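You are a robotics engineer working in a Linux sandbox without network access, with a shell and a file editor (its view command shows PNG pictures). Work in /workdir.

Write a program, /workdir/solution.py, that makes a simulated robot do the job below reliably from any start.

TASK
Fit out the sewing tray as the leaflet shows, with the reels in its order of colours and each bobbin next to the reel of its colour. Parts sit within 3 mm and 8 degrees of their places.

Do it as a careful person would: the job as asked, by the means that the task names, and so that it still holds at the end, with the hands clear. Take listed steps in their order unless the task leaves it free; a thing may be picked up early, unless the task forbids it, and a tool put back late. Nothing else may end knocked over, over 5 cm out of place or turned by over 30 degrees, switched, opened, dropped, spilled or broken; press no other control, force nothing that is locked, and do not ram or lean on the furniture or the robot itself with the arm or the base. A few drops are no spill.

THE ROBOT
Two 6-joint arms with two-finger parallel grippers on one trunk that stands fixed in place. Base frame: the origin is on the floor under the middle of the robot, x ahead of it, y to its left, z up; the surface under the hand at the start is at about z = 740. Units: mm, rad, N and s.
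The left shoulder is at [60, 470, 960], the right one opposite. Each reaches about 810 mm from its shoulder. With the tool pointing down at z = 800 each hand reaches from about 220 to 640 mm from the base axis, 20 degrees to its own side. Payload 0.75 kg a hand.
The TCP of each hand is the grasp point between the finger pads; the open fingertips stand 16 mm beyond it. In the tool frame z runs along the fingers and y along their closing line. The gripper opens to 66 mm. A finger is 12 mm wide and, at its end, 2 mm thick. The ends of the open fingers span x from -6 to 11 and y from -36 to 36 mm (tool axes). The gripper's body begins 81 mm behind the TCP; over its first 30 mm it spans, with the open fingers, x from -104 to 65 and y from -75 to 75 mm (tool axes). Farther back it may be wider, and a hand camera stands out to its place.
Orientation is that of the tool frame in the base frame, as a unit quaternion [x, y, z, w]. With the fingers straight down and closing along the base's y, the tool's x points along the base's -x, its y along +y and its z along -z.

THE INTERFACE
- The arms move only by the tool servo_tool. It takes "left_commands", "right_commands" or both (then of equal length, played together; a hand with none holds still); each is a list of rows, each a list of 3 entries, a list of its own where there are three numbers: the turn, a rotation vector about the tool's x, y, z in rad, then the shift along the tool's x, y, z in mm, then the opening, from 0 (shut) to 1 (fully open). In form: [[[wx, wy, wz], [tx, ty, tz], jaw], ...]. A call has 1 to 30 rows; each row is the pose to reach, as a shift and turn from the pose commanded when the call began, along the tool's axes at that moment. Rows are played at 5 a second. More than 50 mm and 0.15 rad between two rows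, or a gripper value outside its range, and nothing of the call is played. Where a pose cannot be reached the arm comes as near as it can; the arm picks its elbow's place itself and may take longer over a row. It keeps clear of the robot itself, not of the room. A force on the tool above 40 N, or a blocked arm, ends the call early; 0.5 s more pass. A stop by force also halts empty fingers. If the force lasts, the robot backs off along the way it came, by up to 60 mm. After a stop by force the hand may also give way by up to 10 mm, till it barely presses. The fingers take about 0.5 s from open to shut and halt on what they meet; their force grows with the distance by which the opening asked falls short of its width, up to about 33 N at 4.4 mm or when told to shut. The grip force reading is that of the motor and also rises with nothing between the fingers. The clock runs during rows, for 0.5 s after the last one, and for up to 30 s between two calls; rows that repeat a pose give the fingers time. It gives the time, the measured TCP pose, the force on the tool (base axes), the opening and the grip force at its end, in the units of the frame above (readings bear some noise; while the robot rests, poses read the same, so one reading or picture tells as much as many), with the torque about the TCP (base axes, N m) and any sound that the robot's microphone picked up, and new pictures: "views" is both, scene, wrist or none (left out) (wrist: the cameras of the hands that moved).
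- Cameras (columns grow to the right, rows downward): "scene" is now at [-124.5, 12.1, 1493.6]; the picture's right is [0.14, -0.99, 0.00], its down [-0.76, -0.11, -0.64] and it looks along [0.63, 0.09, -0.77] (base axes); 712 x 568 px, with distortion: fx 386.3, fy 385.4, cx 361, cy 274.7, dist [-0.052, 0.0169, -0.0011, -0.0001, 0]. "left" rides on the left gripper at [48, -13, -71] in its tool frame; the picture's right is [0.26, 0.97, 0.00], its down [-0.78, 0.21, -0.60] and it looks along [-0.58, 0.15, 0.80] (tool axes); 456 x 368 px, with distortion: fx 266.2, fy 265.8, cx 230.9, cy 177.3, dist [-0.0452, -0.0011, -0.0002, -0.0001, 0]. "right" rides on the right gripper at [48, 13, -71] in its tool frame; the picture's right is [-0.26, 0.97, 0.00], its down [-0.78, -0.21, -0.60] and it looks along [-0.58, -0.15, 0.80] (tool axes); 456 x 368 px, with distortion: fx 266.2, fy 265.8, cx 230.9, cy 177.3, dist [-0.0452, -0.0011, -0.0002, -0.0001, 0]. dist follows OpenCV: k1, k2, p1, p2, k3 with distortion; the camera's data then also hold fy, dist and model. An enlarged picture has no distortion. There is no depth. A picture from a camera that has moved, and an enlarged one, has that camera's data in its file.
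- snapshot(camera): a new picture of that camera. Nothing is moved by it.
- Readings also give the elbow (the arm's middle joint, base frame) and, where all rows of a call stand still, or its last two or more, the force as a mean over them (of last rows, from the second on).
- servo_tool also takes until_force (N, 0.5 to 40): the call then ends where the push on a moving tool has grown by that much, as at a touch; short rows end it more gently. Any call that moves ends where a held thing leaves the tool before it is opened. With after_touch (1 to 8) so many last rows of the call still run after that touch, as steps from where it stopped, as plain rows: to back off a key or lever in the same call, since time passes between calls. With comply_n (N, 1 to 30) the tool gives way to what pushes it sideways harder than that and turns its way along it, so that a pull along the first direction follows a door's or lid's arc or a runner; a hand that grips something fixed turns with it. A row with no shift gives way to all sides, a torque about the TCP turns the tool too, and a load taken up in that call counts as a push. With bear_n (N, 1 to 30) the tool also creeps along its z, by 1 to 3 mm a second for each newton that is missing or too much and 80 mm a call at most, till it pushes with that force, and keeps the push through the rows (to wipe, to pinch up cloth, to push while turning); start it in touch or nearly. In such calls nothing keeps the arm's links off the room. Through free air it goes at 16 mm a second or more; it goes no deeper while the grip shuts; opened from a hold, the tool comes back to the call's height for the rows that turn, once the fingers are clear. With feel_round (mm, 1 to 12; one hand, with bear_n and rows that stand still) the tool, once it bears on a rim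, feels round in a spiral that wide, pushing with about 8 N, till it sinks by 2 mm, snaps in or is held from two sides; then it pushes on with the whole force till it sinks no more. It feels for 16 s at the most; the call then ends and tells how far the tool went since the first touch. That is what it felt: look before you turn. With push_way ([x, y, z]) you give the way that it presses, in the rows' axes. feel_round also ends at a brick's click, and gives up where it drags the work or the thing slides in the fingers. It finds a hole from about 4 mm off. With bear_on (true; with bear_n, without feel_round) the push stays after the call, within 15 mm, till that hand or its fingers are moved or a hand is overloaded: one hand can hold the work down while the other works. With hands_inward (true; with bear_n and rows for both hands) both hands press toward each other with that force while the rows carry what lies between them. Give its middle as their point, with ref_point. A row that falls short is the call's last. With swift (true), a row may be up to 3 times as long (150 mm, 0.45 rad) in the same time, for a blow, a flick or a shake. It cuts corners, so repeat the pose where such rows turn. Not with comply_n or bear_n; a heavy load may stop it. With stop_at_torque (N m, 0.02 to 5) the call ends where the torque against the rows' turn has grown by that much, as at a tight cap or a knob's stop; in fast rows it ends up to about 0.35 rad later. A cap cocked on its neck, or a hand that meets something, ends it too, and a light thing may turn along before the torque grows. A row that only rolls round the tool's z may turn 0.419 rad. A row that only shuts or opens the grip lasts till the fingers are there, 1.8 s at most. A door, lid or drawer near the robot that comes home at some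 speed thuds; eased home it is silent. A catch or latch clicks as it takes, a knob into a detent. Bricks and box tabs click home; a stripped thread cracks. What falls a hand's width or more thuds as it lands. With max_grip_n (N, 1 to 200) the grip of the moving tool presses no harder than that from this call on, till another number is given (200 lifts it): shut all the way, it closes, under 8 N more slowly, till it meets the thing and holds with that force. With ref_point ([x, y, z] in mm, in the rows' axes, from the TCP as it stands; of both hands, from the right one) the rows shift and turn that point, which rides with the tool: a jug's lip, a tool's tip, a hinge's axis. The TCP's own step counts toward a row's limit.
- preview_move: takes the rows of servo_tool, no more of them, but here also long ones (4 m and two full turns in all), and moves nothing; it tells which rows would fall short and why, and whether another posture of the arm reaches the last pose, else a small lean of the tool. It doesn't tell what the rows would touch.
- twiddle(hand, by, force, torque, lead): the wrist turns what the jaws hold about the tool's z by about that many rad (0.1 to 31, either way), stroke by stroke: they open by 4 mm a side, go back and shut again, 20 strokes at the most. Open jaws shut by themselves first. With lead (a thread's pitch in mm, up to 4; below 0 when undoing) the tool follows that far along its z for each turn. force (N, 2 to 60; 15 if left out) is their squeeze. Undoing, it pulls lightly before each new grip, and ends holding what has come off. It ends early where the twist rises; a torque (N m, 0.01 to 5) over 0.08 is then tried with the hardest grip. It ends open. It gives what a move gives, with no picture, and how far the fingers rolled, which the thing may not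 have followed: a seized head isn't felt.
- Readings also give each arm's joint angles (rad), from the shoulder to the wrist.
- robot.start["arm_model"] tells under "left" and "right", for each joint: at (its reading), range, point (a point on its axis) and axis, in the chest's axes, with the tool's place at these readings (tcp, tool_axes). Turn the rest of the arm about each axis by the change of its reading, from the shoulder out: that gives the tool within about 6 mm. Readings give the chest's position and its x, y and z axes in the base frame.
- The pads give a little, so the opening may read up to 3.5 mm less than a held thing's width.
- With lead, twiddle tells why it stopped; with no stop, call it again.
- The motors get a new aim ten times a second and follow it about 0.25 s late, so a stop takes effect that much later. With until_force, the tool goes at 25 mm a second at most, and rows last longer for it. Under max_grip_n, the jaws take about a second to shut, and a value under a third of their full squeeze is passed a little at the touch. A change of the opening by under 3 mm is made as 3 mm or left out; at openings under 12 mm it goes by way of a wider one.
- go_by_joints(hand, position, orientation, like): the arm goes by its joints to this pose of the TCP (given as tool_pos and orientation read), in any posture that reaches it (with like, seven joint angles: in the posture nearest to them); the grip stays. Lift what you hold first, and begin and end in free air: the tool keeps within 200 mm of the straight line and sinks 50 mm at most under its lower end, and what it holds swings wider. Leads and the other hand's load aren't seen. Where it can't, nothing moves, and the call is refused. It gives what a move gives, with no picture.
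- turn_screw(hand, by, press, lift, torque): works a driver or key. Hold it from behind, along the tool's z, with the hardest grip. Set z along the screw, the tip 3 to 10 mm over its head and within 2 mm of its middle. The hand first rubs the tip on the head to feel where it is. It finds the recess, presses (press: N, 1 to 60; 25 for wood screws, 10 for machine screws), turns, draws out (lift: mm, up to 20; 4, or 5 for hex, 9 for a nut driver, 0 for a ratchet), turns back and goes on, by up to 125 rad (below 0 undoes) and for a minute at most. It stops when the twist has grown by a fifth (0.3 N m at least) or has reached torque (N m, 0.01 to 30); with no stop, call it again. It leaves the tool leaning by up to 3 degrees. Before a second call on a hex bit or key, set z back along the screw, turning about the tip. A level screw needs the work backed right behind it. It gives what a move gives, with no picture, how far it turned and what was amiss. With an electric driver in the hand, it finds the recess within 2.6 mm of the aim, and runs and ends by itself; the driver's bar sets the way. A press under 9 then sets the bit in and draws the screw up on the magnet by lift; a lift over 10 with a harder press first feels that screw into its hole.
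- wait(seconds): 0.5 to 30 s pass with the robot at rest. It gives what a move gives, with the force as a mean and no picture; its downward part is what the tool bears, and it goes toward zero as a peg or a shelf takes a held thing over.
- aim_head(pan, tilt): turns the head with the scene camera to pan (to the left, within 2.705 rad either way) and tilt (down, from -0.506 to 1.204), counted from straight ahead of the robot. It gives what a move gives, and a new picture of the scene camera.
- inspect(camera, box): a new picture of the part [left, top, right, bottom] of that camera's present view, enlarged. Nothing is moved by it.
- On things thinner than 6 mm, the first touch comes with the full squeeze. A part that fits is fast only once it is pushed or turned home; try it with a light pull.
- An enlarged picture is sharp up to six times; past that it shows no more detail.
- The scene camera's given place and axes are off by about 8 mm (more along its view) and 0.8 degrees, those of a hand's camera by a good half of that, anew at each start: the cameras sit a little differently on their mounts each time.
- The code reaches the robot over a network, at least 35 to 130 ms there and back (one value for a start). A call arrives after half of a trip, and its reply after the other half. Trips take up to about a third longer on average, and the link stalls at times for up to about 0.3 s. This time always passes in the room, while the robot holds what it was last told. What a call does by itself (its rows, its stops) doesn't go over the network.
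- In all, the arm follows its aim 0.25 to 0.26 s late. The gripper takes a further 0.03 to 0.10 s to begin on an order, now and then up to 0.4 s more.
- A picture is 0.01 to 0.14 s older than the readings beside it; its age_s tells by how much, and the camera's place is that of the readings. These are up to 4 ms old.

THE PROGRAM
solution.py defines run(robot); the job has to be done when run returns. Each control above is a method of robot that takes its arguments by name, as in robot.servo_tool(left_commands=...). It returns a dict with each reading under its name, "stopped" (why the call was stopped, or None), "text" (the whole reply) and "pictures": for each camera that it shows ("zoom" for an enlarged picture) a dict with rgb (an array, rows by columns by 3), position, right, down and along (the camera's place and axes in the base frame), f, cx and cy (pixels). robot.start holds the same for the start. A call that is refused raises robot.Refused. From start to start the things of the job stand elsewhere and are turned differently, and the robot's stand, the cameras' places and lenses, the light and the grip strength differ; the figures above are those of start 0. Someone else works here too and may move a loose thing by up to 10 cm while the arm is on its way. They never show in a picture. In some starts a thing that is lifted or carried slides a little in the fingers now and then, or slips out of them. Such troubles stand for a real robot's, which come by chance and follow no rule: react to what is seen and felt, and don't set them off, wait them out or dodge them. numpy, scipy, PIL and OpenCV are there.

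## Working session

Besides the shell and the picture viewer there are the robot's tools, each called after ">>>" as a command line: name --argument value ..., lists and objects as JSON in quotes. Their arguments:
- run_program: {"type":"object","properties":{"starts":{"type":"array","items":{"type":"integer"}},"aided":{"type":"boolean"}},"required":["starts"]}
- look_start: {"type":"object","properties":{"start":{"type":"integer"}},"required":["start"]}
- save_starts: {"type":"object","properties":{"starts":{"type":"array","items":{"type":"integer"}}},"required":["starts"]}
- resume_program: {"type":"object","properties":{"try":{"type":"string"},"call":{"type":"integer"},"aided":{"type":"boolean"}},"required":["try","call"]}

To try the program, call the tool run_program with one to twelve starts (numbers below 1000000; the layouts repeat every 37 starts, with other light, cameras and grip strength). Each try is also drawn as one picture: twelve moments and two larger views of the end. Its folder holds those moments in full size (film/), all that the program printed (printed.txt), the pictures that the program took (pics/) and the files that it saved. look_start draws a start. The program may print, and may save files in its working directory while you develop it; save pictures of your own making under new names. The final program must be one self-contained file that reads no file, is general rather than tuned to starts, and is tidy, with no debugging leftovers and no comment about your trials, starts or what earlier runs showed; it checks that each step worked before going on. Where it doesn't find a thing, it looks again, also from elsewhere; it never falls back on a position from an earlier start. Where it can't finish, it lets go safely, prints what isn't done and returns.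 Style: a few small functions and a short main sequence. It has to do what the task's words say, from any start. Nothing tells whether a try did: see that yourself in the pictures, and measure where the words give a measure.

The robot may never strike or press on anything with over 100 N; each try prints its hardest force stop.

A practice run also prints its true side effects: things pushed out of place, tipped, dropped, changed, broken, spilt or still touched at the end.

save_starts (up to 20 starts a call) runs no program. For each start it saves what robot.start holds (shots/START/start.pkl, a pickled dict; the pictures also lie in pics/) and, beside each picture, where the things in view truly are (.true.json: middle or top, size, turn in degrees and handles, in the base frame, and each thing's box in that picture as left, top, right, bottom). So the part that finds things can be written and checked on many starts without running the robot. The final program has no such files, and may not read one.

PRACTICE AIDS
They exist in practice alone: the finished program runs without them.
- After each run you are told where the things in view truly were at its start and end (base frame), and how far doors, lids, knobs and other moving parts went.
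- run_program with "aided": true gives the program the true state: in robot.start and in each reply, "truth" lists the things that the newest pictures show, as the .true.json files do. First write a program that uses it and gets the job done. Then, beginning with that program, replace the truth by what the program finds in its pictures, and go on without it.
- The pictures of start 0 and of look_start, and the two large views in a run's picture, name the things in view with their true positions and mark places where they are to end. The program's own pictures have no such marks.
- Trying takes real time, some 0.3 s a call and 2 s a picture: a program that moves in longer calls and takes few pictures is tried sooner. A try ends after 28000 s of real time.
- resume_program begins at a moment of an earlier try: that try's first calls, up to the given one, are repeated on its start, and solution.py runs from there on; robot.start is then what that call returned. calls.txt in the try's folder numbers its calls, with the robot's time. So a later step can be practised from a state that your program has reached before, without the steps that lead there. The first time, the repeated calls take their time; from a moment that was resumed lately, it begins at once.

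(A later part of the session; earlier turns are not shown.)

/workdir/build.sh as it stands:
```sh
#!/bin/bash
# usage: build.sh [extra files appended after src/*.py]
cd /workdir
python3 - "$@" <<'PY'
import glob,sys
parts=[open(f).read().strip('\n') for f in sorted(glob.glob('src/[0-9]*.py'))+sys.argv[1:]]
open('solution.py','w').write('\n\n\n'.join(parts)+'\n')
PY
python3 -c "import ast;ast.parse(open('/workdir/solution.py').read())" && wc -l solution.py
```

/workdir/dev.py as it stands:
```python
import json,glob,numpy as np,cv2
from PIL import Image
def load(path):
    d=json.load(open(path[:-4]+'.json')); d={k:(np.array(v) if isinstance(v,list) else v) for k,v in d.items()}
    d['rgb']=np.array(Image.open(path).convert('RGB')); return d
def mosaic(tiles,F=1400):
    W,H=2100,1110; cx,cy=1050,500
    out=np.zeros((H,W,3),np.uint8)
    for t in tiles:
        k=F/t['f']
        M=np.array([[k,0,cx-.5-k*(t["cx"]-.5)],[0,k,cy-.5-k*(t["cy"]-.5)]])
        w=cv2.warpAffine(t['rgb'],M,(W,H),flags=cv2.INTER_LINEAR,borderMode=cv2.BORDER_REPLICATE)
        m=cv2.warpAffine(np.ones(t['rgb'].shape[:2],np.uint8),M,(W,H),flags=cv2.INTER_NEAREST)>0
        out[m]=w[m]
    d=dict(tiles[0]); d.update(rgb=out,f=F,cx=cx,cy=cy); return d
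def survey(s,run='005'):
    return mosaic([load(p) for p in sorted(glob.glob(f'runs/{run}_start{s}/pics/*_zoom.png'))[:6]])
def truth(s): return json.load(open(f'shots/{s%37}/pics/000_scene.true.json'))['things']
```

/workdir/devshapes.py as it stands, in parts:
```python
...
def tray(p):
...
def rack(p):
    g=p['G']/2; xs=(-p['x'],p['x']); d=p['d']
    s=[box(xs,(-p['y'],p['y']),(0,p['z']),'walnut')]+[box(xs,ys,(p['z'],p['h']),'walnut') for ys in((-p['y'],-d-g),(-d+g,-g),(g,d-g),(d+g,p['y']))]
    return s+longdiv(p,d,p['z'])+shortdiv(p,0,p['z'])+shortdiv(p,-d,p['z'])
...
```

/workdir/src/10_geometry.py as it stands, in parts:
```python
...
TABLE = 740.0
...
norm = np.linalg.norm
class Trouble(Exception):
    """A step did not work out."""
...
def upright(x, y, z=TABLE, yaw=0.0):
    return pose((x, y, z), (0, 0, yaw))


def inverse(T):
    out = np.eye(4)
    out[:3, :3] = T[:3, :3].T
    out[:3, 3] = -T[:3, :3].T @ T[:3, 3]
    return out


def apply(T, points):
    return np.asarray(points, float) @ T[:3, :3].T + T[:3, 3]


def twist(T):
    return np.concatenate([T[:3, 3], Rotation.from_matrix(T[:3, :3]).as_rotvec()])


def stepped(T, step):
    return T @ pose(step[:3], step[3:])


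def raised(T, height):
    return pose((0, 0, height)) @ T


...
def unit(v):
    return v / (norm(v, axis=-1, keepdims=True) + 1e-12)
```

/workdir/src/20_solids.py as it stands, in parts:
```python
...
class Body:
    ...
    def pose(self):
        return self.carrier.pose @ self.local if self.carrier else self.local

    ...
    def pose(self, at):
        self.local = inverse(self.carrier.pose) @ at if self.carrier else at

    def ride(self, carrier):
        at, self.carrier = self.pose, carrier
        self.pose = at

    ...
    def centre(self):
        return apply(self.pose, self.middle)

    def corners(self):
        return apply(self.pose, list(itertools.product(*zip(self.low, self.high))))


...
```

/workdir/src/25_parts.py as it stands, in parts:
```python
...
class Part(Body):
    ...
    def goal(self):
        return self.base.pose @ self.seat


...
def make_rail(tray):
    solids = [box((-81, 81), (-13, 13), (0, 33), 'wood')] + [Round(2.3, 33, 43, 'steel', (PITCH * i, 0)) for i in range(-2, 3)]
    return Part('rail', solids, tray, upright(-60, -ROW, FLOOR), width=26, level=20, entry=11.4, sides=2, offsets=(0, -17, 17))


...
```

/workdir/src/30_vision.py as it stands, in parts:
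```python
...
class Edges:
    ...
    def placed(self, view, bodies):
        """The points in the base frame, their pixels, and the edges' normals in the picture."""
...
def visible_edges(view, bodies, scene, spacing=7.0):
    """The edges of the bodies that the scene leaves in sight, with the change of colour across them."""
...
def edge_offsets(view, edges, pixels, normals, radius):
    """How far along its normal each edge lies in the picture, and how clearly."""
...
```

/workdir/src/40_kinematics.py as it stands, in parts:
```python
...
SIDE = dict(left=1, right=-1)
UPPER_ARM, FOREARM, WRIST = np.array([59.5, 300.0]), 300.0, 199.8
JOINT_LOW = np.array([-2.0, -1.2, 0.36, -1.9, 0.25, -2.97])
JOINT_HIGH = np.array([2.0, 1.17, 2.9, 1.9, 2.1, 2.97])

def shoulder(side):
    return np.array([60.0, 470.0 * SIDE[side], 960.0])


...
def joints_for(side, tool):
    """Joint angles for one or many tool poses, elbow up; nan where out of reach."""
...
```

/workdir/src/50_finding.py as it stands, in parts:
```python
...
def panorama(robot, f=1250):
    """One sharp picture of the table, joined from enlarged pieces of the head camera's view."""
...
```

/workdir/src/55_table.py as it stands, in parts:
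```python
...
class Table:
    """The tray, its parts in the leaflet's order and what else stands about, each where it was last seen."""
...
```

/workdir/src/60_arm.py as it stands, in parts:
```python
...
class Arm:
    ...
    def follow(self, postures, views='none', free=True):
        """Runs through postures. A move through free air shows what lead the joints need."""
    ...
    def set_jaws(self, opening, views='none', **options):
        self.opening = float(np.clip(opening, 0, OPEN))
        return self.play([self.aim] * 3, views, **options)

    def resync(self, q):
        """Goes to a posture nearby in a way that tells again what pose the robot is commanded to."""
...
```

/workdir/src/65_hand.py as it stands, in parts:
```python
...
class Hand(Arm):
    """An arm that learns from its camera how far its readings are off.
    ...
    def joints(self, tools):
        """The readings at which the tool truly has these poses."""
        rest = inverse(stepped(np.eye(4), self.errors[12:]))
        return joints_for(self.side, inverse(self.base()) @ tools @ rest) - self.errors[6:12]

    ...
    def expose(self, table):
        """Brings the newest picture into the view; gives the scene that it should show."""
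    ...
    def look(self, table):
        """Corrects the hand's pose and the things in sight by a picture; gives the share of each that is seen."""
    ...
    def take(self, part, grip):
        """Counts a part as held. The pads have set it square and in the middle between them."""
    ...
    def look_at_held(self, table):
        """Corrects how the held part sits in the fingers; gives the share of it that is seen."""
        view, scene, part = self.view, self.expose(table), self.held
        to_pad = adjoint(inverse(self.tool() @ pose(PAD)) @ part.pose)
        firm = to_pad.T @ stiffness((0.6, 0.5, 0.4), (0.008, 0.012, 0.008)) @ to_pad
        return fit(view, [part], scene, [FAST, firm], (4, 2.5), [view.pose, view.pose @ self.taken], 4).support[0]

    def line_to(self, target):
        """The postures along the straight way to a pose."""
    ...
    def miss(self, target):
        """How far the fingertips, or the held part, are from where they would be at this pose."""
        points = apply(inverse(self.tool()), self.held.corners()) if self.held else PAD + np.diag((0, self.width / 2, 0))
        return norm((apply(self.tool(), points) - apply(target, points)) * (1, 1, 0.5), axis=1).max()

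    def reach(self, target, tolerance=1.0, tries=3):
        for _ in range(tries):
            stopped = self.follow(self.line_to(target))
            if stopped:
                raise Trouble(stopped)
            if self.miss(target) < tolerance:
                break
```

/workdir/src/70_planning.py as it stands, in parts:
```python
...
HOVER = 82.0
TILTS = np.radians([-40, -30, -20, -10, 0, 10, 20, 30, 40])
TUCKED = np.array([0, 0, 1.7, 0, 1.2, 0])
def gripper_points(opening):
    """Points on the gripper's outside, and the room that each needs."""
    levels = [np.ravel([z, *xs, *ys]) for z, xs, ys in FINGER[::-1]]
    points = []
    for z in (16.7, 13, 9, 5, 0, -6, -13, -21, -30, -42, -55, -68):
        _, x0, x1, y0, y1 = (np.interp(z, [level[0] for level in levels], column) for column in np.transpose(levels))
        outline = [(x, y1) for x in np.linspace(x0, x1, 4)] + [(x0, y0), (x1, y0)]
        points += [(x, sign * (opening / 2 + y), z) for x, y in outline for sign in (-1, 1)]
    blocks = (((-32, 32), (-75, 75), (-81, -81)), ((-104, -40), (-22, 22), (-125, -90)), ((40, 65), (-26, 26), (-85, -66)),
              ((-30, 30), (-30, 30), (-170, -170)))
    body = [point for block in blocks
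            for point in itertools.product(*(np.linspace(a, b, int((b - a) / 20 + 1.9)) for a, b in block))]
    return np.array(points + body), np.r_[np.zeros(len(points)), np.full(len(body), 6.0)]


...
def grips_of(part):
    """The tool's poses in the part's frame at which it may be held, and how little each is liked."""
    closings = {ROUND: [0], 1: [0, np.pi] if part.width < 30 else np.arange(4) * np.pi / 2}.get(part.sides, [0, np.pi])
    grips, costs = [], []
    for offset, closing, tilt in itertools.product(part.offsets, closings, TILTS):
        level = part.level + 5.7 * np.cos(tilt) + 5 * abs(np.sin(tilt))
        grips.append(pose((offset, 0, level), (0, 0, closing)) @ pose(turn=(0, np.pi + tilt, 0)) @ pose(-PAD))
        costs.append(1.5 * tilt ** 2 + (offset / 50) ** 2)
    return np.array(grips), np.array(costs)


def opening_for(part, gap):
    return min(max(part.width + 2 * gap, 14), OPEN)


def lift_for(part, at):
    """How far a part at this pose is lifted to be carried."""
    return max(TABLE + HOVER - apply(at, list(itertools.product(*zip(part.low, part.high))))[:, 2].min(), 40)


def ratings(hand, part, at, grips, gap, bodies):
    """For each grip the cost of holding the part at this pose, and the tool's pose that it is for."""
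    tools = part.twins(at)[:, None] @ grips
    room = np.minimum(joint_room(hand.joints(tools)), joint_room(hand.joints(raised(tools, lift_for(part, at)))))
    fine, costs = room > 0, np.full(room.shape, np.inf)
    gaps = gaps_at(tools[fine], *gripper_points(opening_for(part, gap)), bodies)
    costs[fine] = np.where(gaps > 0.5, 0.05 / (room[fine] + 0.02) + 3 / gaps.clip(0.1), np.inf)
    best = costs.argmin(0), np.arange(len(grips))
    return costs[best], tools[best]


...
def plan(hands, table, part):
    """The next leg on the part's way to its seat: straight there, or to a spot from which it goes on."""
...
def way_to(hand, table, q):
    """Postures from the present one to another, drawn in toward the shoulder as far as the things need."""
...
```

```bash
cd /workdir && python3 - <<'E'
import pickle; d=pickle.load(open('/workdir/shots/0/start.pkl','rb'))
m=d['arm_model']['right']
print([j['range'] for j in m['joints']] if 'joints' in m else m)
from core import *
# farthest reach of the pad against tilt for a pad height, with limits
for lim in (1.17,1.22,1.25):
  for z in (748,775):
    o=[]
    for t in (0,10,20,30,40,45,50,55,60):
        r=np.arange(560,820.); T=np.array([pose((60+x,-470,z))@pose(turn=(0,np.pi-np.radians(t),0))@pose(-PAD) for x in r])
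        q=joints_for('right',T); q2=joints_for('right',raised(T,70)); ok=(q[:,1]<lim)&(q[:,2]>0.33)&(q2[:,2]>0.33)
        o.append(int(r[ok].max()) if ok.any() else 0)
    print(lim,z,o)
for s in range(37):
    T=truth(s); t=T[0]; A=upright(*t['centre'][:2],740,np.radians(t['yaw']))
    far=lambda p:min(norm(np.array(p[:2])-shoulder(h)[:2]) for h in SIDE)
    print(s,'pegs %d'%max(far(apply(A,(34*i-128,30,0))) for i in range(5)),'cells %d'%max(far(apply(A,(x,y,0))) for x in(57,117) for y in(-30,30)),'parts %d'%max(far(x['centre']) for x in T[4:]),end=' | ')
E
```

```text
{'at': [1.08664, 0.51121, 0.0, 0.82903, 0.0007, 1.81392, 1.08437], 'range': [[-3.05433, 3.05433], [-1.81514, 1.22173], [0.0, 0.0], [0.03491, 3.10669], [-3.05433, 3.05433], [-1.8326, 2.19911], [-3.05433, 3.05433]], 'point': [[60.0, -470.0, -48.1], [60.0, -470.0, 0.0], [60.0, -470.0, 0.0], [152.5, -294.1, 232.5], [243.1, -121.8, 278.2], [288.4, -35.7, 301.1], [287.8, -36.8, 196.4]], 'axis': [[0.0, 0.0, 1.0], [-0.885, 0.4655, 0.0], [0.0, 0.0, 0.0], [-0.885, 0.4655, 0.0], [0.4532, 0.8616, 0.2285], [-0.8851, 0.4654, 0.0007], [-0.0064, -0.0107, -0.9999]], 'slides': [False, False, False, False, False, False, False], 'tcp': [287.2, -37.8, 101.4], 'tool_axes': [[-1.0, -0.0016, 0.0057], [-0.0017, 0.9999, -0.0107], [-0.0056, -0.0107, -0.9999]]}
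1.17 748 [589, 625, 659, 688, 711, 720, 726, 729, 730]
1.17 775 [594, 630, 665, 695, 720, 730, 738, 743, 746]
1.22 748 [595, 631, 665, 695, 719, 729, 736, 740, 742]
1.22 775 [594, 631, 668, 701, 727, 738, 746, 752, 756]
1.25 748 [597, 634, 668, 699, 723, 733, 741, 746, 748]
1.25 775 [594, 631, 668, 703, 730, 741, 750, 757, 761]
0 pegs 587 cells 636 parts 608 | 1 pegs 655 cells 571 parts 686 | 2 pegs 691 cells 611 parts 630 | 3 pegs 735 cells 673 parts 703 | 4 pegs 693 cells 671 parts 697 | 5 pegs 685 cells 669 parts 680 | 6 pegs 730 cells 660 parts 705 | 7 pegs 679 cells 703 parts 674 | 8 pegs 679 cells 604 parts 680 | 9 pegs 652 cells 603 parts 607 | 10 pegs 683 cells 626 parts 627 | 11 pegs 594 cells 669 parts 630 | 12 pegs 689 cells 597 parts 705 | 13 pegs 691 cells 697 parts 730 | 14 pegs 556 cells 644 parts 640 | 15 pegs 646 cells 670 parts 643 | 16 pegs 727 cells 584 parts 665 | 17 pegs 660 cells 683 parts 689 | 18 pegs 679 cells 632 parts 649 | 19 pegs 677 cells 657 parts 646 | 20 pegs 646 cells 636 parts 681 | 21 pegs 725 cells 693 parts 683 | 22 pegs 676 cells 597 parts 684 | 23 pegs 696 cells 623 parts 677 | 24 pegs 706 cells 674 parts 616 | 25 pegs 623 cells 673 parts 569 | 26 pegs 701 cells 648 parts 643 | 27 pegs 613 cells 633 parts 640 | 28 pegs 703 cells 667 parts 701 | 29 pegs 665 cells 635 parts 703 | 30 pegs 639 cells 551 parts 635 | 31 pegs 671 cells 577 parts 657 | 32 pegs 671 cells 616 parts 710 | 33 pegs 613 cells 675 parts 717 | 34 pegs 675 cells 674 parts 662 | 35 pegs 687 cells 633 parts 709 | 36 pegs 571 cells 695 parts 629 | 
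```

```bash
cd /workdir && python3 - <<'E'
p='src/70_planning.py'; s=open(p).read()
s=s.replace("TILTS = np.radians([-40, -30, -20, -10, 0, 10, 20, 30, 40])","TILTS = np.radians([-40, -35, -30, -25, -20, -10, 0, 10, 20, 25, 30, 35, 40, 45, 50, 55, 60])")
s=s.replace("((40, 65), (-26, 26), (-85, -66)),\n              ((-30, 30)","((40, 65), (-28, 28), (-81, -81)),\n              ((57, 57), (-28, 28), (-66, -66)), ((-30, 30)")
s=s.replace("pose(turn=(0, np.pi + tilt, 0))","pose(turn=(0, np.pi - tilt, 0))")
s=s.replace("costs[fine] = np.where(gaps > 0.5, 0.05 / (room[fine] + 0.02) + 3 / gaps.clip(0.1), np.inf)","costs[fine] = np.where(gaps > 0.5, 0.03 / (room[fine] + 0.015) + 3 / gaps.clip(0.1), np.inf)")
open(p,'w').write(s)
p='src/40_kinematics.py'; s=open(p).read()
s=s.replace("[-2.0, -1.2, 0.36, -1.9, 0.25, -2.97]","[-2.0, -1.2, 0.33, -1.9, 0.25, -3.0]").replace("[2.0, 1.17, 2.9, 1.9, 2.1, 2.97]","[2.0, 1.21, 2.9, 1.9, 2.15, 3.0]")
open(p,'w').write(s)
E
cat > t24.py <<'E'
from core import *
import sys,core
class R: pass
def mk(s):
    r=R(); r.start=pickle.load(open(f'shots/{s}/start.pkl','rb')); return [Hand(r,h) for h in SIDE]
def table(s):
    W=pickle.load(open('v/tables.pkl','rb'))
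    if s<12: return W[s]
    T=W[0]; tr=truth(s); tp=lambda t,z=0: upright(*t['centre'][:2],740+z,np.radians(t['yaw']))
    T.tray.pose=tp(tr[0]); T.rack.pose=tp(tr[3]); T.parts[8].pose=tp(tr[4]); T.leaflet.pose=upright(max(tr[0]['centre'][0]+150,700),0)@pose(turn=(0,.51,0))
    for p,t in zip(T.parts[3:8],[t for t in tr if 'reel' in t['name']]): p.pose=tp(t)
    for p,t in zip(T.parts[9:14],[t for t in tr if 'wound' in t['name']]): p.pose=tp(t)
    for i,p in enumerate(T.parts[14:]): p.pose=upright(300+90*(i%3),-450-90*(i//3))
    return T
for s in map(int,sys.argv[1:]):
    H=mk(s); T=table(s); o=[]; t0=time.time()
    for p in T.parts:
        for k in range(3):
            try: L=plan(H,T,p)
            except Trouble as e: o.append(p.name+' FAIL'); break
            tilt=np.degrees(np.arcsin(-L.grip[2,0]))
            if tilt>42 or tilt<-37 or L.cost>5 or L.target is not None: o.append(f'{p.name[:3]}{p.name.split()[-1][0]}:{L.hand.side[0]}{tilt:+.0f}/{L.cost:.1f}'+('' if L.target is None else '@'))
            if L.target is None: break
            p.ride(None); p.pose=L.target
        p.ride(None); p.pose=p.goal(); p.ride(p.base)
    print(s,' '.join(o),flush=True)
E
export OMP_NUM_THREADS=1; (python3 t24.py $(seq 0 2 36) > /tmp/a & python3 t24.py $(seq 1 2 36) >/tmp/b; wait); cat /tmp/a /tmp/b | sort -n
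```

```text
0 ribr:r+50/2.4
1 purr:l+45/2.8
2 blur:r+45/2.0 yelr:l+20/3.4@ grer:l+10/3.1@ purr:l+10/3.0@ purb:l-10/5.8@
3 blur:l+45/3.4 yelr:l-35/5.2@ yelr:r+50/2.4 grer:l+20/4.2@ grer:r-40/1.9 purr:l-10/3.7@ rair:l-40/2.1 greb:l-40/3.0 purb:l+50/4.3 blob:r+10/4.8@
4 
5 
6 blue reel FAIL yelr:l+0/4.5@ yelr:r+50/2.4 grer:l+0/3.8@ grer:r-40/1.7 purr:l-10/3.6@ purb:l-40/3.3 thit:r+45/2.4
7 
8 yelr:l+45/3.5 grer:l+30/3.5@ purr:l-10/3.1@
9 yelr:l+45/2.0 purr:l+10/3.0@ greb:l-40/3.1
10 purr:l+20/3.3@
11 lond:r-10/4.1@ redr:l-10/2.8@ blur:l-10/2.8@ yelr:l+55/3.3 rail FAIL blub:l-10/6.0@ yelb:l-10/6.0@ greb:l+50/3.6 blob:r+0/4.8@
12 redr:l+45/2.0 blur:l+35/4.0@ yelr:l+0/3.1@ grer:l+20/3.2@ purr:l+10/3.0@ rair:l+0/2.9@ blub:l-40/3.0 yelb:l+50/4.2 greb:r-40/3.2
13 
14 redr:l+0/2.7@ blur:l-20/2.9@ yelr:l+0/2.7@ grer:l+55/3.8 rair:l+0/2.9@ blub:l-10/5.8@ yelb:l-10/5.9@ purb:l+50/3.8
15 
16 redr:r+45/2.5 blur:l+20/3.8@ yelr:l-10/3.3@ grer:l-10/3.1@ purr:l+25/3.3@ blub:l+50/3.6 yelb:l+55/4.8 purb:l+0/5.8@
17 pinp:r-40/1.7
18 
19 
20 
21 lond:l-40/4.2 grer:l+10/4.6@ grer:r+50/2.4 purr:l-10/4.2@ purr:r-40/2.0 purb:l+45/3.6
22 grer:l-30/3.5@ purr:l-10/3.1@
23 blur:l+25/4.0@ yelr:l+0/3.3@ grer:l-10/3.2@ purr:l+0/3.2@ greb:l+45/3.9 purb:l+0/5.8@
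24 
25 
26 grer:l-10/3.7@ purr:l-10/3.5@
27 lond:l-10/4.0@ redr:l+0/2.9@ blur:l+50/2.4 rair:l-20/3.9@ blub:l+0/6.0@ yelb:l+45/3.4 blob:r+10/4.9@ thit:r+45/2.4 neec:r-40/1.5
28 grer:l+0/4.0@ grer:r+45/1.9 purr:l+35/4.3@
29 
30 grer:l+45/2.7 purr:l-20/3.0@ purb:l-40/3.0
31 grer:l+0/3.0@ purr:l+25/3.3@
32 
33 
34 
35 purr:l+45/3.3
36 redr:l+0/2.8@ blur:l+10/2.8@ yelr:l+0/2.8@ grer:l-20/3.0@ purr:l+55/2.9 blub:l-10/5.8@ greb:l-20/6.1@ purb:l+0/5.9@ blob:r-10/8.7@ blob:r+45/6.6
```

```bash
cd /workdir && sed -i 's/sides=2, offsets=(0, -17, 17))/sides=2,\n                offsets=(0, -17, 17, -34, 34, -51, 51))/' src/25_parts.py && cat > src/80_handling.py <<'E'
# ---------------------------------------------------------------- handling

def travel(hand, table, q):
    if hand.adrift:
        hand.resync(hand.q)
    stopped = hand.follow(way_to(hand, table, q))
    if stopped:
        raise Trouble(stopped)


def parked(side):
    return joints_for(side, pose((300, 560 * SIDE[side], 1050), (0, np.pi, 0)))


def calibrate(hand, table):
    """Looks at the tray with the wrist turned three ways, to learn the arm's errors."""
    toward = unit((table.tray.centre() - shoulder(hand.side)) * (1, 1, 0))
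    spot = shoulder(hand.side) * (1, 1, 0) + toward * min(540, norm((table.tray.centre() - shoulder(hand.side))[:2]) - 110)
    for roll, tilt, height in ((0, 0.0, 150), (1.1, 0.2, 140), (-2.6, 0.6, 135)):
        tool = (upright(*spot[:2], TABLE + height, np.arctan2(toward[1], toward[0])) @ pose(turn=(0, np.pi - tilt, 0))
                @ pose(turn=(0, 0, roll * SIDE[hand.side])))
        travel(hand, table, hand.joints(tool))
        hand.look(table)


def pick(hand, table, part, grip):
    hand.opening = opening_for(part, 4.5)
    travel(hand, table, hand.joints(raised(part.pose @ grip, lift_for(part, part.pose))))
    above = part.corners()[:, 2].max() + 12 - apply(part.pose @ grip, PAD)[2]
    for height, tolerance in ((above, 2.5), (0, 1.0)):
        if hand.look(table).get(part, 0) < 0.35:
            raise Trouble('it is not where it was')
        hand.reach(raised(part.pose @ grip, height), tolerance)
    hand.look(table)
    if hand.miss(part.pose @ grip) > 1.2:
        hand.reach(part.pose @ grip)
    hand.set_jaws(0)
    if not part.width - 5 < hand.width < part.width + 2:
        raise Trouble('the fingers did not close on it')
    hand.look(table)
    lift = lift_for(part, part.pose)
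    hand.take(part, grip)
    hand.reach(raised(hand.tool(), lift), 20)


def place(hand, table, part, leg):
    seated = leg.target is None
    twin = leg.release @ inverse(leg.grip)

    def target():
        return (part.goal() if seated else leg.target) @ twin

    def tool_for(height, shift=np.zeros(6)):
        return stepped(raised(target(), height), shift) @ inverse(part.pose) @ hand.tool()

    def height():
        return part.pose[2, 3] - target()[2, 3]

    entry = part.entry if seated else 0
    travel(hand, table, hand.joints(tool_for(lift_for(part, target()))))
    for above, tolerance in ((entry + 16, 2), (entry + 4, 0.7), (entry + 2.5, 0.5)):
        hand.look(table)
        hand.look_at_held(table)
        hand.reach(tool_for(above), tolerance)
    if seated:
        shift = np.zeros(6)
        for attempt in range(12):
            hand.follow(hand.line_to(tool_for(entry - 4, shift))[-1:], free=False)
            hand.look(table)
            hand.look_at_held(table)
            report('engage', part, target(), hand)
            if height() < entry - 2.2:
                break
            shift += twist(inverse(part.pose) @ target()) * (1, 1, 0, 0, 0, 1)
    for _ in range(3):
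        hand.follow(hand.line_to(tool_for(-1.5)), free=False)
        hand.look(table)
        hand.look_at_held(table)
        report('down', part, target(), hand)
        if height() < 1:
            break
    part.ride(None)
    part.pose = target()
    part.ride(part.base if seated else None)
    hand.held = None
    hand.set_jaws(opening_for(part, 2.5))
    hand.reach(raised(hand.tool(), lift_for(part, part.pose)), 20)
    hand.look(table)
    report('after', part, target(), hand)


def park(hand, table):
    travel(hand, table, parked(hand.side))
E
cat > src/90_main.py <<'E'
def run(robot):
    hands = [Hand(robot, side) for side in SIDE]
    for hand in hands:
        hand.resync(parked(hand.side))
    table = Table(panorama(robot))
    for hand in hands:
        calibrate(hand, table)
        park(hand, table)
    for part in table.parts:
        while part.carrier is not part.base:
            leg = plan(hands, table, part)
            for other in hands:
                if other is not leg.hand and norm(other.q - parked(other.side)) > 0.2:
                    park(other, table)
            pick(leg.hand, table, part, leg.grip)
            place(leg.hand, table, part, leg)
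E
cat > exp/trace.py <<'E'
import pickle, time, os, traceback
np.set_printoptions(precision=2, suppress=True, linewidth=220)
class TR:
    n=0; calls=0; t0=time.time(); out=open('trace.txt','w'); table=None; hands=[]; stop=None
def tr(*a):
    print('[%d %ds]'%(TR.calls,time.time()-TR.t0),*a,file=TR.out,flush=True)
def fmt(t): return ' '.join('%.1f'%x for x in t[:3])+' | '+' '.join('%.0f'%(1000*x) for x in t[3:])
def report(tag,part,target,hand):
    tr('   ',tag,part.name,'err',fmt(twist(inverse(target)@part.pose)),'F',np.round(hand.reply[hand.side+'_wrist_force'],1),'w',hand.width)
def _overlay(view,bodies,scene,k=2):
    im=cv2.resize((view.rgb/view.gain.mean()*1.15).clip(0,255).astype(np.uint8),None,fx=k,fy=k,interpolation=cv2.INTER_CUBIC)
    e=visible_edges(view,bodies,scene,5); w,px,n=e.placed(view,bodies)
    if len(px):
        off,cl=edge_offsets(view,e,px,n,2.5)
        for p,o,c in zip(px,off,cl):
            cv2.circle(im,tuple(((p*k+(k-1)/2)*16).round().astype(int)),14,(0,255,0) if c>0.5 and abs(o)<1 else (255,0,255),-1,cv2.LINE_AA,4)
    return im
def _state(hand,table):
    pic=dict(hand.picture); pic['rgb']=cv2.imencode('.png',pic['rgb'])[1]
    return dict(side=hand.side,pic=pic,view=hand.view.pose,mount=hand.mount,q=hand.q,aim=hand.aim,width=hand.width,errors=hand.errors.copy(),spread=hand.spread.copy(),
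                poses=[b.pose for b in table.bodies],names=[b.name for b in table.bodies],held=hand.held and table.bodies.index(hand.held),taken=getattr(hand,'taken',None),
                carriers=[table.bodies.index(b.carrier) if isinstance(b.carrier,Body) else None for b in table.bodies],truth=hand.reply.get('truth'))
def _wrap(owner,name):
    def deco(g):
        f=getattr(owner,name) if not isinstance(owner,dict) else owner[name]
        h=lambda *a,**k:g(f,*a,**k)
        owner.__setitem__(name,h) if isinstance(owner,dict) else setattr(owner,name,h)
    return deco
@_wrap(Hand,'look')
def _(f,self,table,*a,**k):
    self.expose(table); TR.n+=1; before=self.tool(); s0=_state(self,table); r=f(self,table,*a,**k); s1=_state(self,table); del s1['pic']
    pickle.dump((s0,s1),open('look%03d.pkl'%TR.n,'wb'))
    tr('  look',TR.n,self.side[0],'corr',fmt(twist(inverse(before)@self.tool())),' '.join('%s:%.2f'%(b.name[:3]+b.name.split()[-1][0],s) for b,s in r.items())); return r
@_wrap(Hand,'look_at_held')
def _(f,self,table,*a,**k):
    r=f(self,table,*a,**k); pad=self.tool()@pose(PAD)
    tr('  held %.2f'%r,fmt(twist(inverse(pad)@self.held.pose@inverse(self.view.pose@self.taken)@pad))); return r
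@_wrap(Hand,'reach')
def _(f,self,target,*a,**k):
    c=TR.calls; f(self,target,*a,**k); tr('  reach',TR.calls-c,'miss %.1f'%self.miss(target),fmt(twist(inverse(target)@self.tool())),'w',self.width)
@_wrap(globals(),'plan')
def _(f,hands,table,part,*a,**k):
    TR.table,TR.hands=table,hands
    robots=[h.robot for h in hands]
    for h in hands: h.robot=None; h.view.kept={}
    pickle.dump(dict(hands=[_flat(h) for h in hands],poses=[b.pose for b in table.bodies]),open('cp%04d.pkl'%TR.calls,'wb')) if 0 else None
    for h,r in zip(hands,robots): h.robot=r
    if TR.stop and TR.stop(part): raise SystemExit
    L=f(hands,table,part,*a,**k); tr('PLAN',part.name,L.hand.side,'tilt %.0f'%np.degrees(np.arcsin(-L.grip[2,0])),'cost %.1f'%L.cost,'grip',apply(L.grip,PAD),'' if L.target is None else L.target[:2,3]); return L
class Spy:
    def __init__(s,robot): s.r=robot; s.start=robot.start; s.Refused=robot.Refused; s.log=[]
    def __getattr__(s,name):
        def call(**k):
            TR.calls+=1; r=getattr(s.r,name)(**k)
            s.log.append((name,k,{a:b for a,b in r.items() if a not in('pictures','text')}))
            if r.get('stopped'): tr('STOPPED',name,r['stopped'],'|',r['text'][:300].replace('\n',' '))
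            if 'sound' in r: tr('SOUND',r['sound'])
            return r
        return call
@_wrap(globals(),'panorama')
def _(f,*a,**k):
    v=f(*a,**k); TR.n+=1; cv2.imwrite('survey%03d.jpg'%TR.n,v.rgb[...,::-1].clip(0,255).astype(np.uint8),[cv2.IMWRITE_JPEG_QUALITY,96]); pickle.dump((v.f,v.middle,v.pose),open('survey%03d.pkl'%TR.n,'wb')); tr('survey',TR.n); return v
_run=run
def run(robot):
    spy=Spy(robot)
    try: _run(spy)
    except SystemExit: pass
    except Exception: tr(traceback.format_exc()); print(traceback.format_exc()[-300:])
    pickle.dump(spy.log,open('calls.pkl','wb')); tr('END')
E
./build.sh exp/trace.py
```

```text
1458 solution.py
```

>>> run_program --starts '[0]'

```text
start 0: the program ran to its end; ended at 848 s after 528 calls; force stops 0; side effects: none; picture: runs/011_start0/film.png
truly, at the start (base frame, mm): sewing tray middle [480.0, 100.0, 761.0], turned -91.0 degrees; long divider middle [364.0, 67.0, 757.0], turned -84.0 degrees; short divider middle [284.0, 59.0, 757.0], turned -84.0 degrees; short divider middle [324.0, 63.0, 757.0], turned -84.0 degrees; bobbin rail middle [346.0, 525.0, 761.0], turned -167.0 degrees; cotton reel middle [410.0, 390.0, 761.0], turned 17.0 degrees; wound bobbin middle [308.0, 262.0, 746.0], turned 93.0 degrees; cotton reel middle [620.0, 275.0, 761.0], turned -129.0 degrees; wound bobbin middle [587.0, 490.0, 746.0], turned -151.0 degrees; cotton reel middle [538.0, 439.0, 761.0], turned 149.0 degrees; wound bobbin middle [555.0, 307.0, 746.0], turned -76.0 degrees; cotton reel middle [616.0, 222.0, 761.0], turned -99.0 degrees; wound bobbin middle [376.0, 294.0, 746.0], turned 25.0 degrees; cotton reel middle [520.0, 359.0, 761.0], turned 148.0 degrees; wound bobbin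 middle [269.0, 333.0, 746.0], turned 115.0 degrees; pincushion middle [300.0, -249.0, 765.0], turned 45.0 degrees
truly, at the end (base frame, mm): sewing tray middle [482.0, 99.0, 761.0], turned -91.0 degrees; long divider middle [482.0, 99.0, 760.0], turned -91.0 degrees; short divider middle [480.0, 11.0, 760.0], turned 179.0 degrees; short divider middle [481.0, 72.0, 760.0], turned -1.0 degrees; bobbin rail middle [453.0, 159.0, 769.0], turned -91.0 degrees; cotton reel middle [514.0, 227.0, 769.0], turned 122.0 degrees; wound bobbin middle [454.0, 227.0, 786.0], turned 3.0 degrees; cotton reel middle [514.0, 192.0, 769.0], turned -174.0 degrees; wound bobbin middle [453.0, 194.0, 786.0], turned 164.0 degrees; cotton reel middle [513.0, 159.0, 769.0], turned 14.0 degrees; wound bobbin middle [452.0, 159.0, 786.0], turned -92.0 degrees; cotton reel middle [512.0, 124.0, 769.0], turned 170.0 degrees; wound bobbin middle [451.0, 125.0, 786.0], turned 160.0 degrees; cotton reel middle [512.0, 90.0, 769.0], turned -1.0 degrees; wound bobbin middle [452.0, 92.0, 786.0], turned -110.0 degrees; pincushion middle [514.0, 42.0, 773.0], turned 134.0 degrees
5, in run
    try: _run(spy)
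         ~~~~^^^^^
  File "solution.py", line 1386, in run
    pick(leg.hand, table, part, leg.grip)
    ~~~~^^^^^^^^^^^^^^^^^^^^^^^^^^^^^^^^^
  File "solution.py", line 1308, in pick
    raise Trouble('it is not where it was')
<run_path>.Trouble: it is not where it was
```

```bash
cd /workdir && wc runs/011_start0/trace.txt && head -90 runs/011_start0/trace.txt | cut -c1-190
```

```text
  451  7217 36148 runs/011_start0/trace.txt
[9 8s] survey 1
[11 23s]   look 2 l corr 10.2 6.7 -1.6 | 40 31 -83 trat:0.94 racr:0.69 lond:0.92 shod:0.90 yelb:0.75
[14 27s]   look 3 l corr 0.9 0.3 0.2 | 7 -0 -1 trat:0.88 racr:0.50 lond:0.80 shod:0.99 shod:0.88
[18 35s]   look 4 l corr -0.0 -0.2 -0.2 | 1 -8 0 trat:0.95 racr:0.58 lond:0.82 shod:0.85 shod:0.59 redr:0.79 blur:0.59 grer:0.88 redb:0.97 greb:1.00
[24 46s]   look 5 r corr -5.1 4.7 -2.7 | -43 -10 43 trat:0.84 racr:0.91 lond:0.91 shod:0.95 shod:0.95 blob:1.00 thit:0.86 neec:0.99
[27 50s]   look 6 r corr 0.9 -0.6 -0.5 | -1 -7 1 trat:0.87 racr:0.78 lond:0.88 shod:0.92 shod:1.00
[31 57s]   look 7 r corr 0.5 -0.5 0.2 | 10 0 -0 trat:0.86 racr:0.73 lond:0.66 shod:0.86 shod:0.81 blob:1.00 thit:0.74
[34 62s] PLAN long divider left tilt 10 cost 1.3 grip [ 0.    0.   17.48] 
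[37 66s]   look 8 l corr 0.6 0.2 1.0 | -1 -3 -1 trat:0.95 racr:0.75 lond:0.92 shod:0.99 shod:0.94 thit:0.85
[38 67s]   reach 1 miss 1.7 1.1 0.3 2.9 | 1 9 -1 w 13.8
[39 68s]   look 9 l corr 0.7 0.0 0.6 | -0 -3 1 trat:0.56 racr:0.68 lond:0.96 shod:0.99 shod:0.89 blob:0.77 thit:0.75
[40 69s]   reach 1 miss 0.9 0.9 0.3 0.6 | -3 -1 -3 w 13.8
[41 70s]   look 10 l corr 0.0 0.0 0.1 | -0 -1 0 trat:0.45 racr:0.67 lond:0.96 shod:0.99 shod:0.37 blob:0.72 thit:0.70
[43 72s]   look 11 l corr 0.2 0.0 -0.0 | -0 0 -0 trat:0.36 racr:0.59 lond:0.98 shod:0.95 shod:0.91 blob:0.64
[44 75s]   reach 1 miss 4.2 1.2 -2.3 3.7 | 8 3 7 w 3.9
[46 78s]   look 12 l corr 0.6 0.5 0.7 | -0 -1 1 trat:0.72 racr:0.77 neec:0.83
[46 78s]   held 0.82 0.0 -0.1 0.0 | -0 1 -1
[47 80s]   reach 1 miss 1.3 0.6 0.4 -1.0 | -0 6 -3 w 3.9
[48 80s]   look 13 l corr 0.3 -0.2 0.2 | 0 -1 0 trat:0.72 racr:0.89 neec:0.97
[48 80s]   held 0.85 0.0 -0.1 0.0 | -1 0 -2
[51 84s]   reach 3 miss 1.3 0.9 0.4 -0.3 | 3 0 2 w 3.9
[52 85s]   look 14 l corr 0.1 0.2 0.2 | -1 -1 1 trat:0.71 racr:0.93 neec:0.93
[52 85s]   held 0.87 0.0 -0.1 0.0 | -1 0 -2
[55 88s]   reach 3 miss 1.6 0.3 -0.7 0.7 | 1 2 5 w 3.9
[57 90s]   look 15 l corr 0.2 0.0 -0.1 | -0 -0 1 trat:0.68 racr:0.90
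[57 90s]   held 0.89 0.0 -0.1 0.0 | -2 0 -2
[57 90s]     engage long divider err 2.5 2.0 22.3 | 1 -12 9 F [-5.8  3.4  0.3] w 3.9
[59 93s]   look 16 l corr -0.9 0.4 0.5 | -0 -1 0 trat:0.69 racr:0.96 neec:0.91
[59 93s]   held 0.89 -0.0 -0.1 0.0 | -4 -4 -6
[59 93s]     engage long divider err -0.4 -0.7 20.0 | 3 -10 -2 F [ 7.2 -5.8 -1.4] w 3.9
[61 96s]   look 17 l corr 1.2 -2.0 -0.4 | 2 -1 -0 trat:0.65 racr:0.78
[61 96s]   held 0.95 0.0 -0.1 -0.0 | 3 -7 -12
[61 96s]     down long divider err 2.6 1.5 11.6 | 4 -12 14 F [-12.4  11.1  12.2] w 3.9
[63 99s]   look 18 l corr 0.2 -0.3 -0.1 | -0 -0 0 trat:0.65 racr:0.95
[63 99s]   held 0.94 0.0 -0.1 -0.0 | 4 -7 -15
[63 99s]     down long divider err 2.7 1.5 11.5 | 8 -10 12 F [-5.4  5.3 19.8] w 3.9
[65 101s]   look 19 l corr 0.0 0.0 -0.1 | -1 0 0 trat:0.68 racr:0.91
[65 101s]   held 0.95 -0.0 -0.1 -0.0 | 3 -7 -17
[65 101s]     down long divider err 2.8 1.4 11.5 | 9 -11 12 F [-5.7  3.  19.2] w 3.9
[67 103s]   reach 1 miss 1.9 0.1 2.0 0.4 | 4 6 -8 w 13.8
[68 104s]   look 20 l corr -0.7 0.2 -1.0 | -3 -3 -3 trat:0.74 racr:0.88 lond:0.13 neec:0.95
[68 104s]     after long divider err 0.0 0.0 0.0 | 0 -0 0 F [ 3.4 -2.  -2.3] w 13.8
[68 104s] PLAN short divider left tilt -10 cost 1.3 grip [-19.     0.    18.48] 
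[72 112s]   look 21 l corr -1.4 0.8 1.1 | -1 -5 4 trat:0.65 racr:0.74 shod:0.96 shod:0.91 redb:0.87
[74 113s]   reach 2 miss 1.2 0.8 -0.8 -1.0 | 4 2 -2 w 13.8
[75 114s]   look 22 l corr 0.2 0.3 -0.1 | -0 -1 0 trat:0.60 racr:0.60 shod:0.98 shod:0.86 redb:0.94
[78 117s]   reach 3 miss 1.5 0.4 1.3 0.2 | -9 1 3 w 13.8
[79 118s]   look 23 l corr 0.0 0.1 -0.1 | -0 0 0 racr:0.56 shod:0.92 shod:0.91
[82 120s]   reach 3 miss 0.9 0.8 0.4 0.2 | -5 1 -1 w 13.8
[84 122s]   look 24 l corr 0.2 -0.3 -0.1 | -1 0 0 racr:0.52 shod:0.87 shod:0.91
[85 125s]   reach 1 miss 1.6 1.4 -0.0 -0.7 | -2 7 1 w 3.9
[90 139s]   look 25 l corr -0.3 -0.6 0.2 | 2 -6 -2 trat:0.66 racr:0.72 lond:0.84 thit:0.82
[90 139s]   held 0.74 -0.3 -0.1 -0.1 | 3 -0 -1
[91 141s]   reach 1 miss 1.6 0.4 -0.8 -0.4 | 4 -0 -7 w 3.9
[92 142s]   look 26 l corr 0.1 -0.0 -0.1 | 1 -3 1 trat:0.64 racr:0.78 lond:0.73 thit:0.62
[92 142s]   held 0.68 0.0 -0.1 -0.0 | 2 1 -1
[95 149s]   reach 3 miss 0.8 -0.1 -0.5 0.6 | 0 -3 4 w 3.9
[96 149s]   look 27 l corr -0.4 -0.0 0.5 | 0 1 0 trat:0.63 racr:0.77 lond:0.87
[96 149s]   held 0.69 -0.0 -0.1 -0.0 | 2 1 0
[99 153s]   reach 3 miss 1.9 -1.3 -1.0 1.7 | 2 -1 5 w 3.9
[101 155s]   look 28 l corr 0.1 0.0 -0.1 | 0 0 0 trat:0.64 racr:0.87 lond:0.85
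[101 155s]   held 0.70 0.0 -0.1 -0.0 | 2 3 6
[101 155s]     engage short divider err 0.4 -1.1 22.7 | -1 -4 -7 F [-5.4  7.9  2.4] w 3.9
[103 158s]   look 29 l corr 0.1 -0.0 -0.1 | 0 0 0 trat:0.64 racr:0.88 lond:0.91
[103 158s]   held 0.69 -0.0 -0.1 -0.0 | 0 2 5
[103 158s]     engage short divider err 0.5 0.1 20.7 | -5 -4 6 F [ 0.8 -0.2  2.2] w 3.9
[105 162s]   look 30 l corr -0.4 -0.4 0.1 | 0 1 2 trat:0.68 racr:1.00 lond:0.94
[105 162s]   held 0.92 -0.0 -0.0 -0.0 | -0 1 0
[105 162s]     down short divider err 1.2 -0.1 -0.1 | -5 -6 3 F [-2.9  3.6  0.8] w 3.9
[107 164s]   reach 1 miss 1.5 -0.3 -1.3 1.8 | 0 1 1 w 13.8
[108 165s]   look 31 l corr -0.7 -0.3 -0.4 | -0 -2 1 trat:0.68 racr:0.81 lond:0.86 shod:0.85 shod:1.00 thit:0.85
[108 165s]     after short divider err 0.0 -0.2 0.0 | 0 0 1 F [-0.4  1.  -3.1] w 13.8
[108 165s] PLAN short divider left tilt -10 cost 1.4 grip [19.   -0.   18.48] 
[111 170s]   look 32 l corr 0.3 -0.6 0.5 | -2 -2 -2 trat:0.52 racr:0.83 lond:0.80 shod:1.00
[112 172s]   reach 1 miss 2.4 0.6 -1.0 -4.4 | -1 -3 -0 w 13.8
[113 172s]   look 33 l corr 0.2 0.2 0.0 | -2 -1 -1 trat:0.67 racr:0.93 shod:0.96
[116 175s]   reach 3 miss 2.1 1.9 0.1 0.9 | 3 10 -1 w 13.8
[117 176s]   look 34 l corr -0.0 -0.2 0.1 | -1 -1 0 trat:0.58 racr:0.91 shod:0.99
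[118 176s]   reach 1 miss 0.4 -0.4 0.2 0.3 | -1 1 -3 w 13.8
[120 178s]   look 35 l corr 0.1 -0.2 0.1 | -1 -0 0 trat:0.36 racr:0.88 shod:0.98
[121 181s]   reach 1 miss 3.6 -2.5 1.1 -1.3 | -1 -13 7 w 3.9
[124 188s]   look 36 l corr -0.2 -0.5 -0.2 | 3 -2 1 trat:0.64 racr:0.56 lond:0.84 shod:0.90 blob:1.00 thit:0.89 neec:1.00
[124 188s]   held 0.72 -0.1 -0.1 -0.0 | 3 -0 -2
[125 190s]   reach 1 miss 0.9 -0.4 0.5 -0.5 | 6 -1 -4 w 3.9
[126 191s]   look 37 l corr 0.2 0.0 -0.1 | 1 0 1 trat:0.66 racr:0.10 lond:0.80 shod:0.85 blob:1.00 thit:0.35
[126 191s]   held 0.75 -0.1 -0.1 -0.0 | 3 -0 -2
[129 195s]   reach 3 miss 1.4 1.3 0.4 -1.2 | -2 2 1 w 3.9
[130 195s]   look 38 l corr -0.1 -0.2 -0.0 | 0 0 1 trat:0.64 racr:0.02 lond:0.79 shod:0.85 thit:0.22
[130 195s]   held 0.72 -0.1 -0.1 -0.0 | 2 -0 -1
[133 200s]   reach 3 miss 2.7 -1.9 -1.2 2.6 | 3 -3 -4 w 3.9
```

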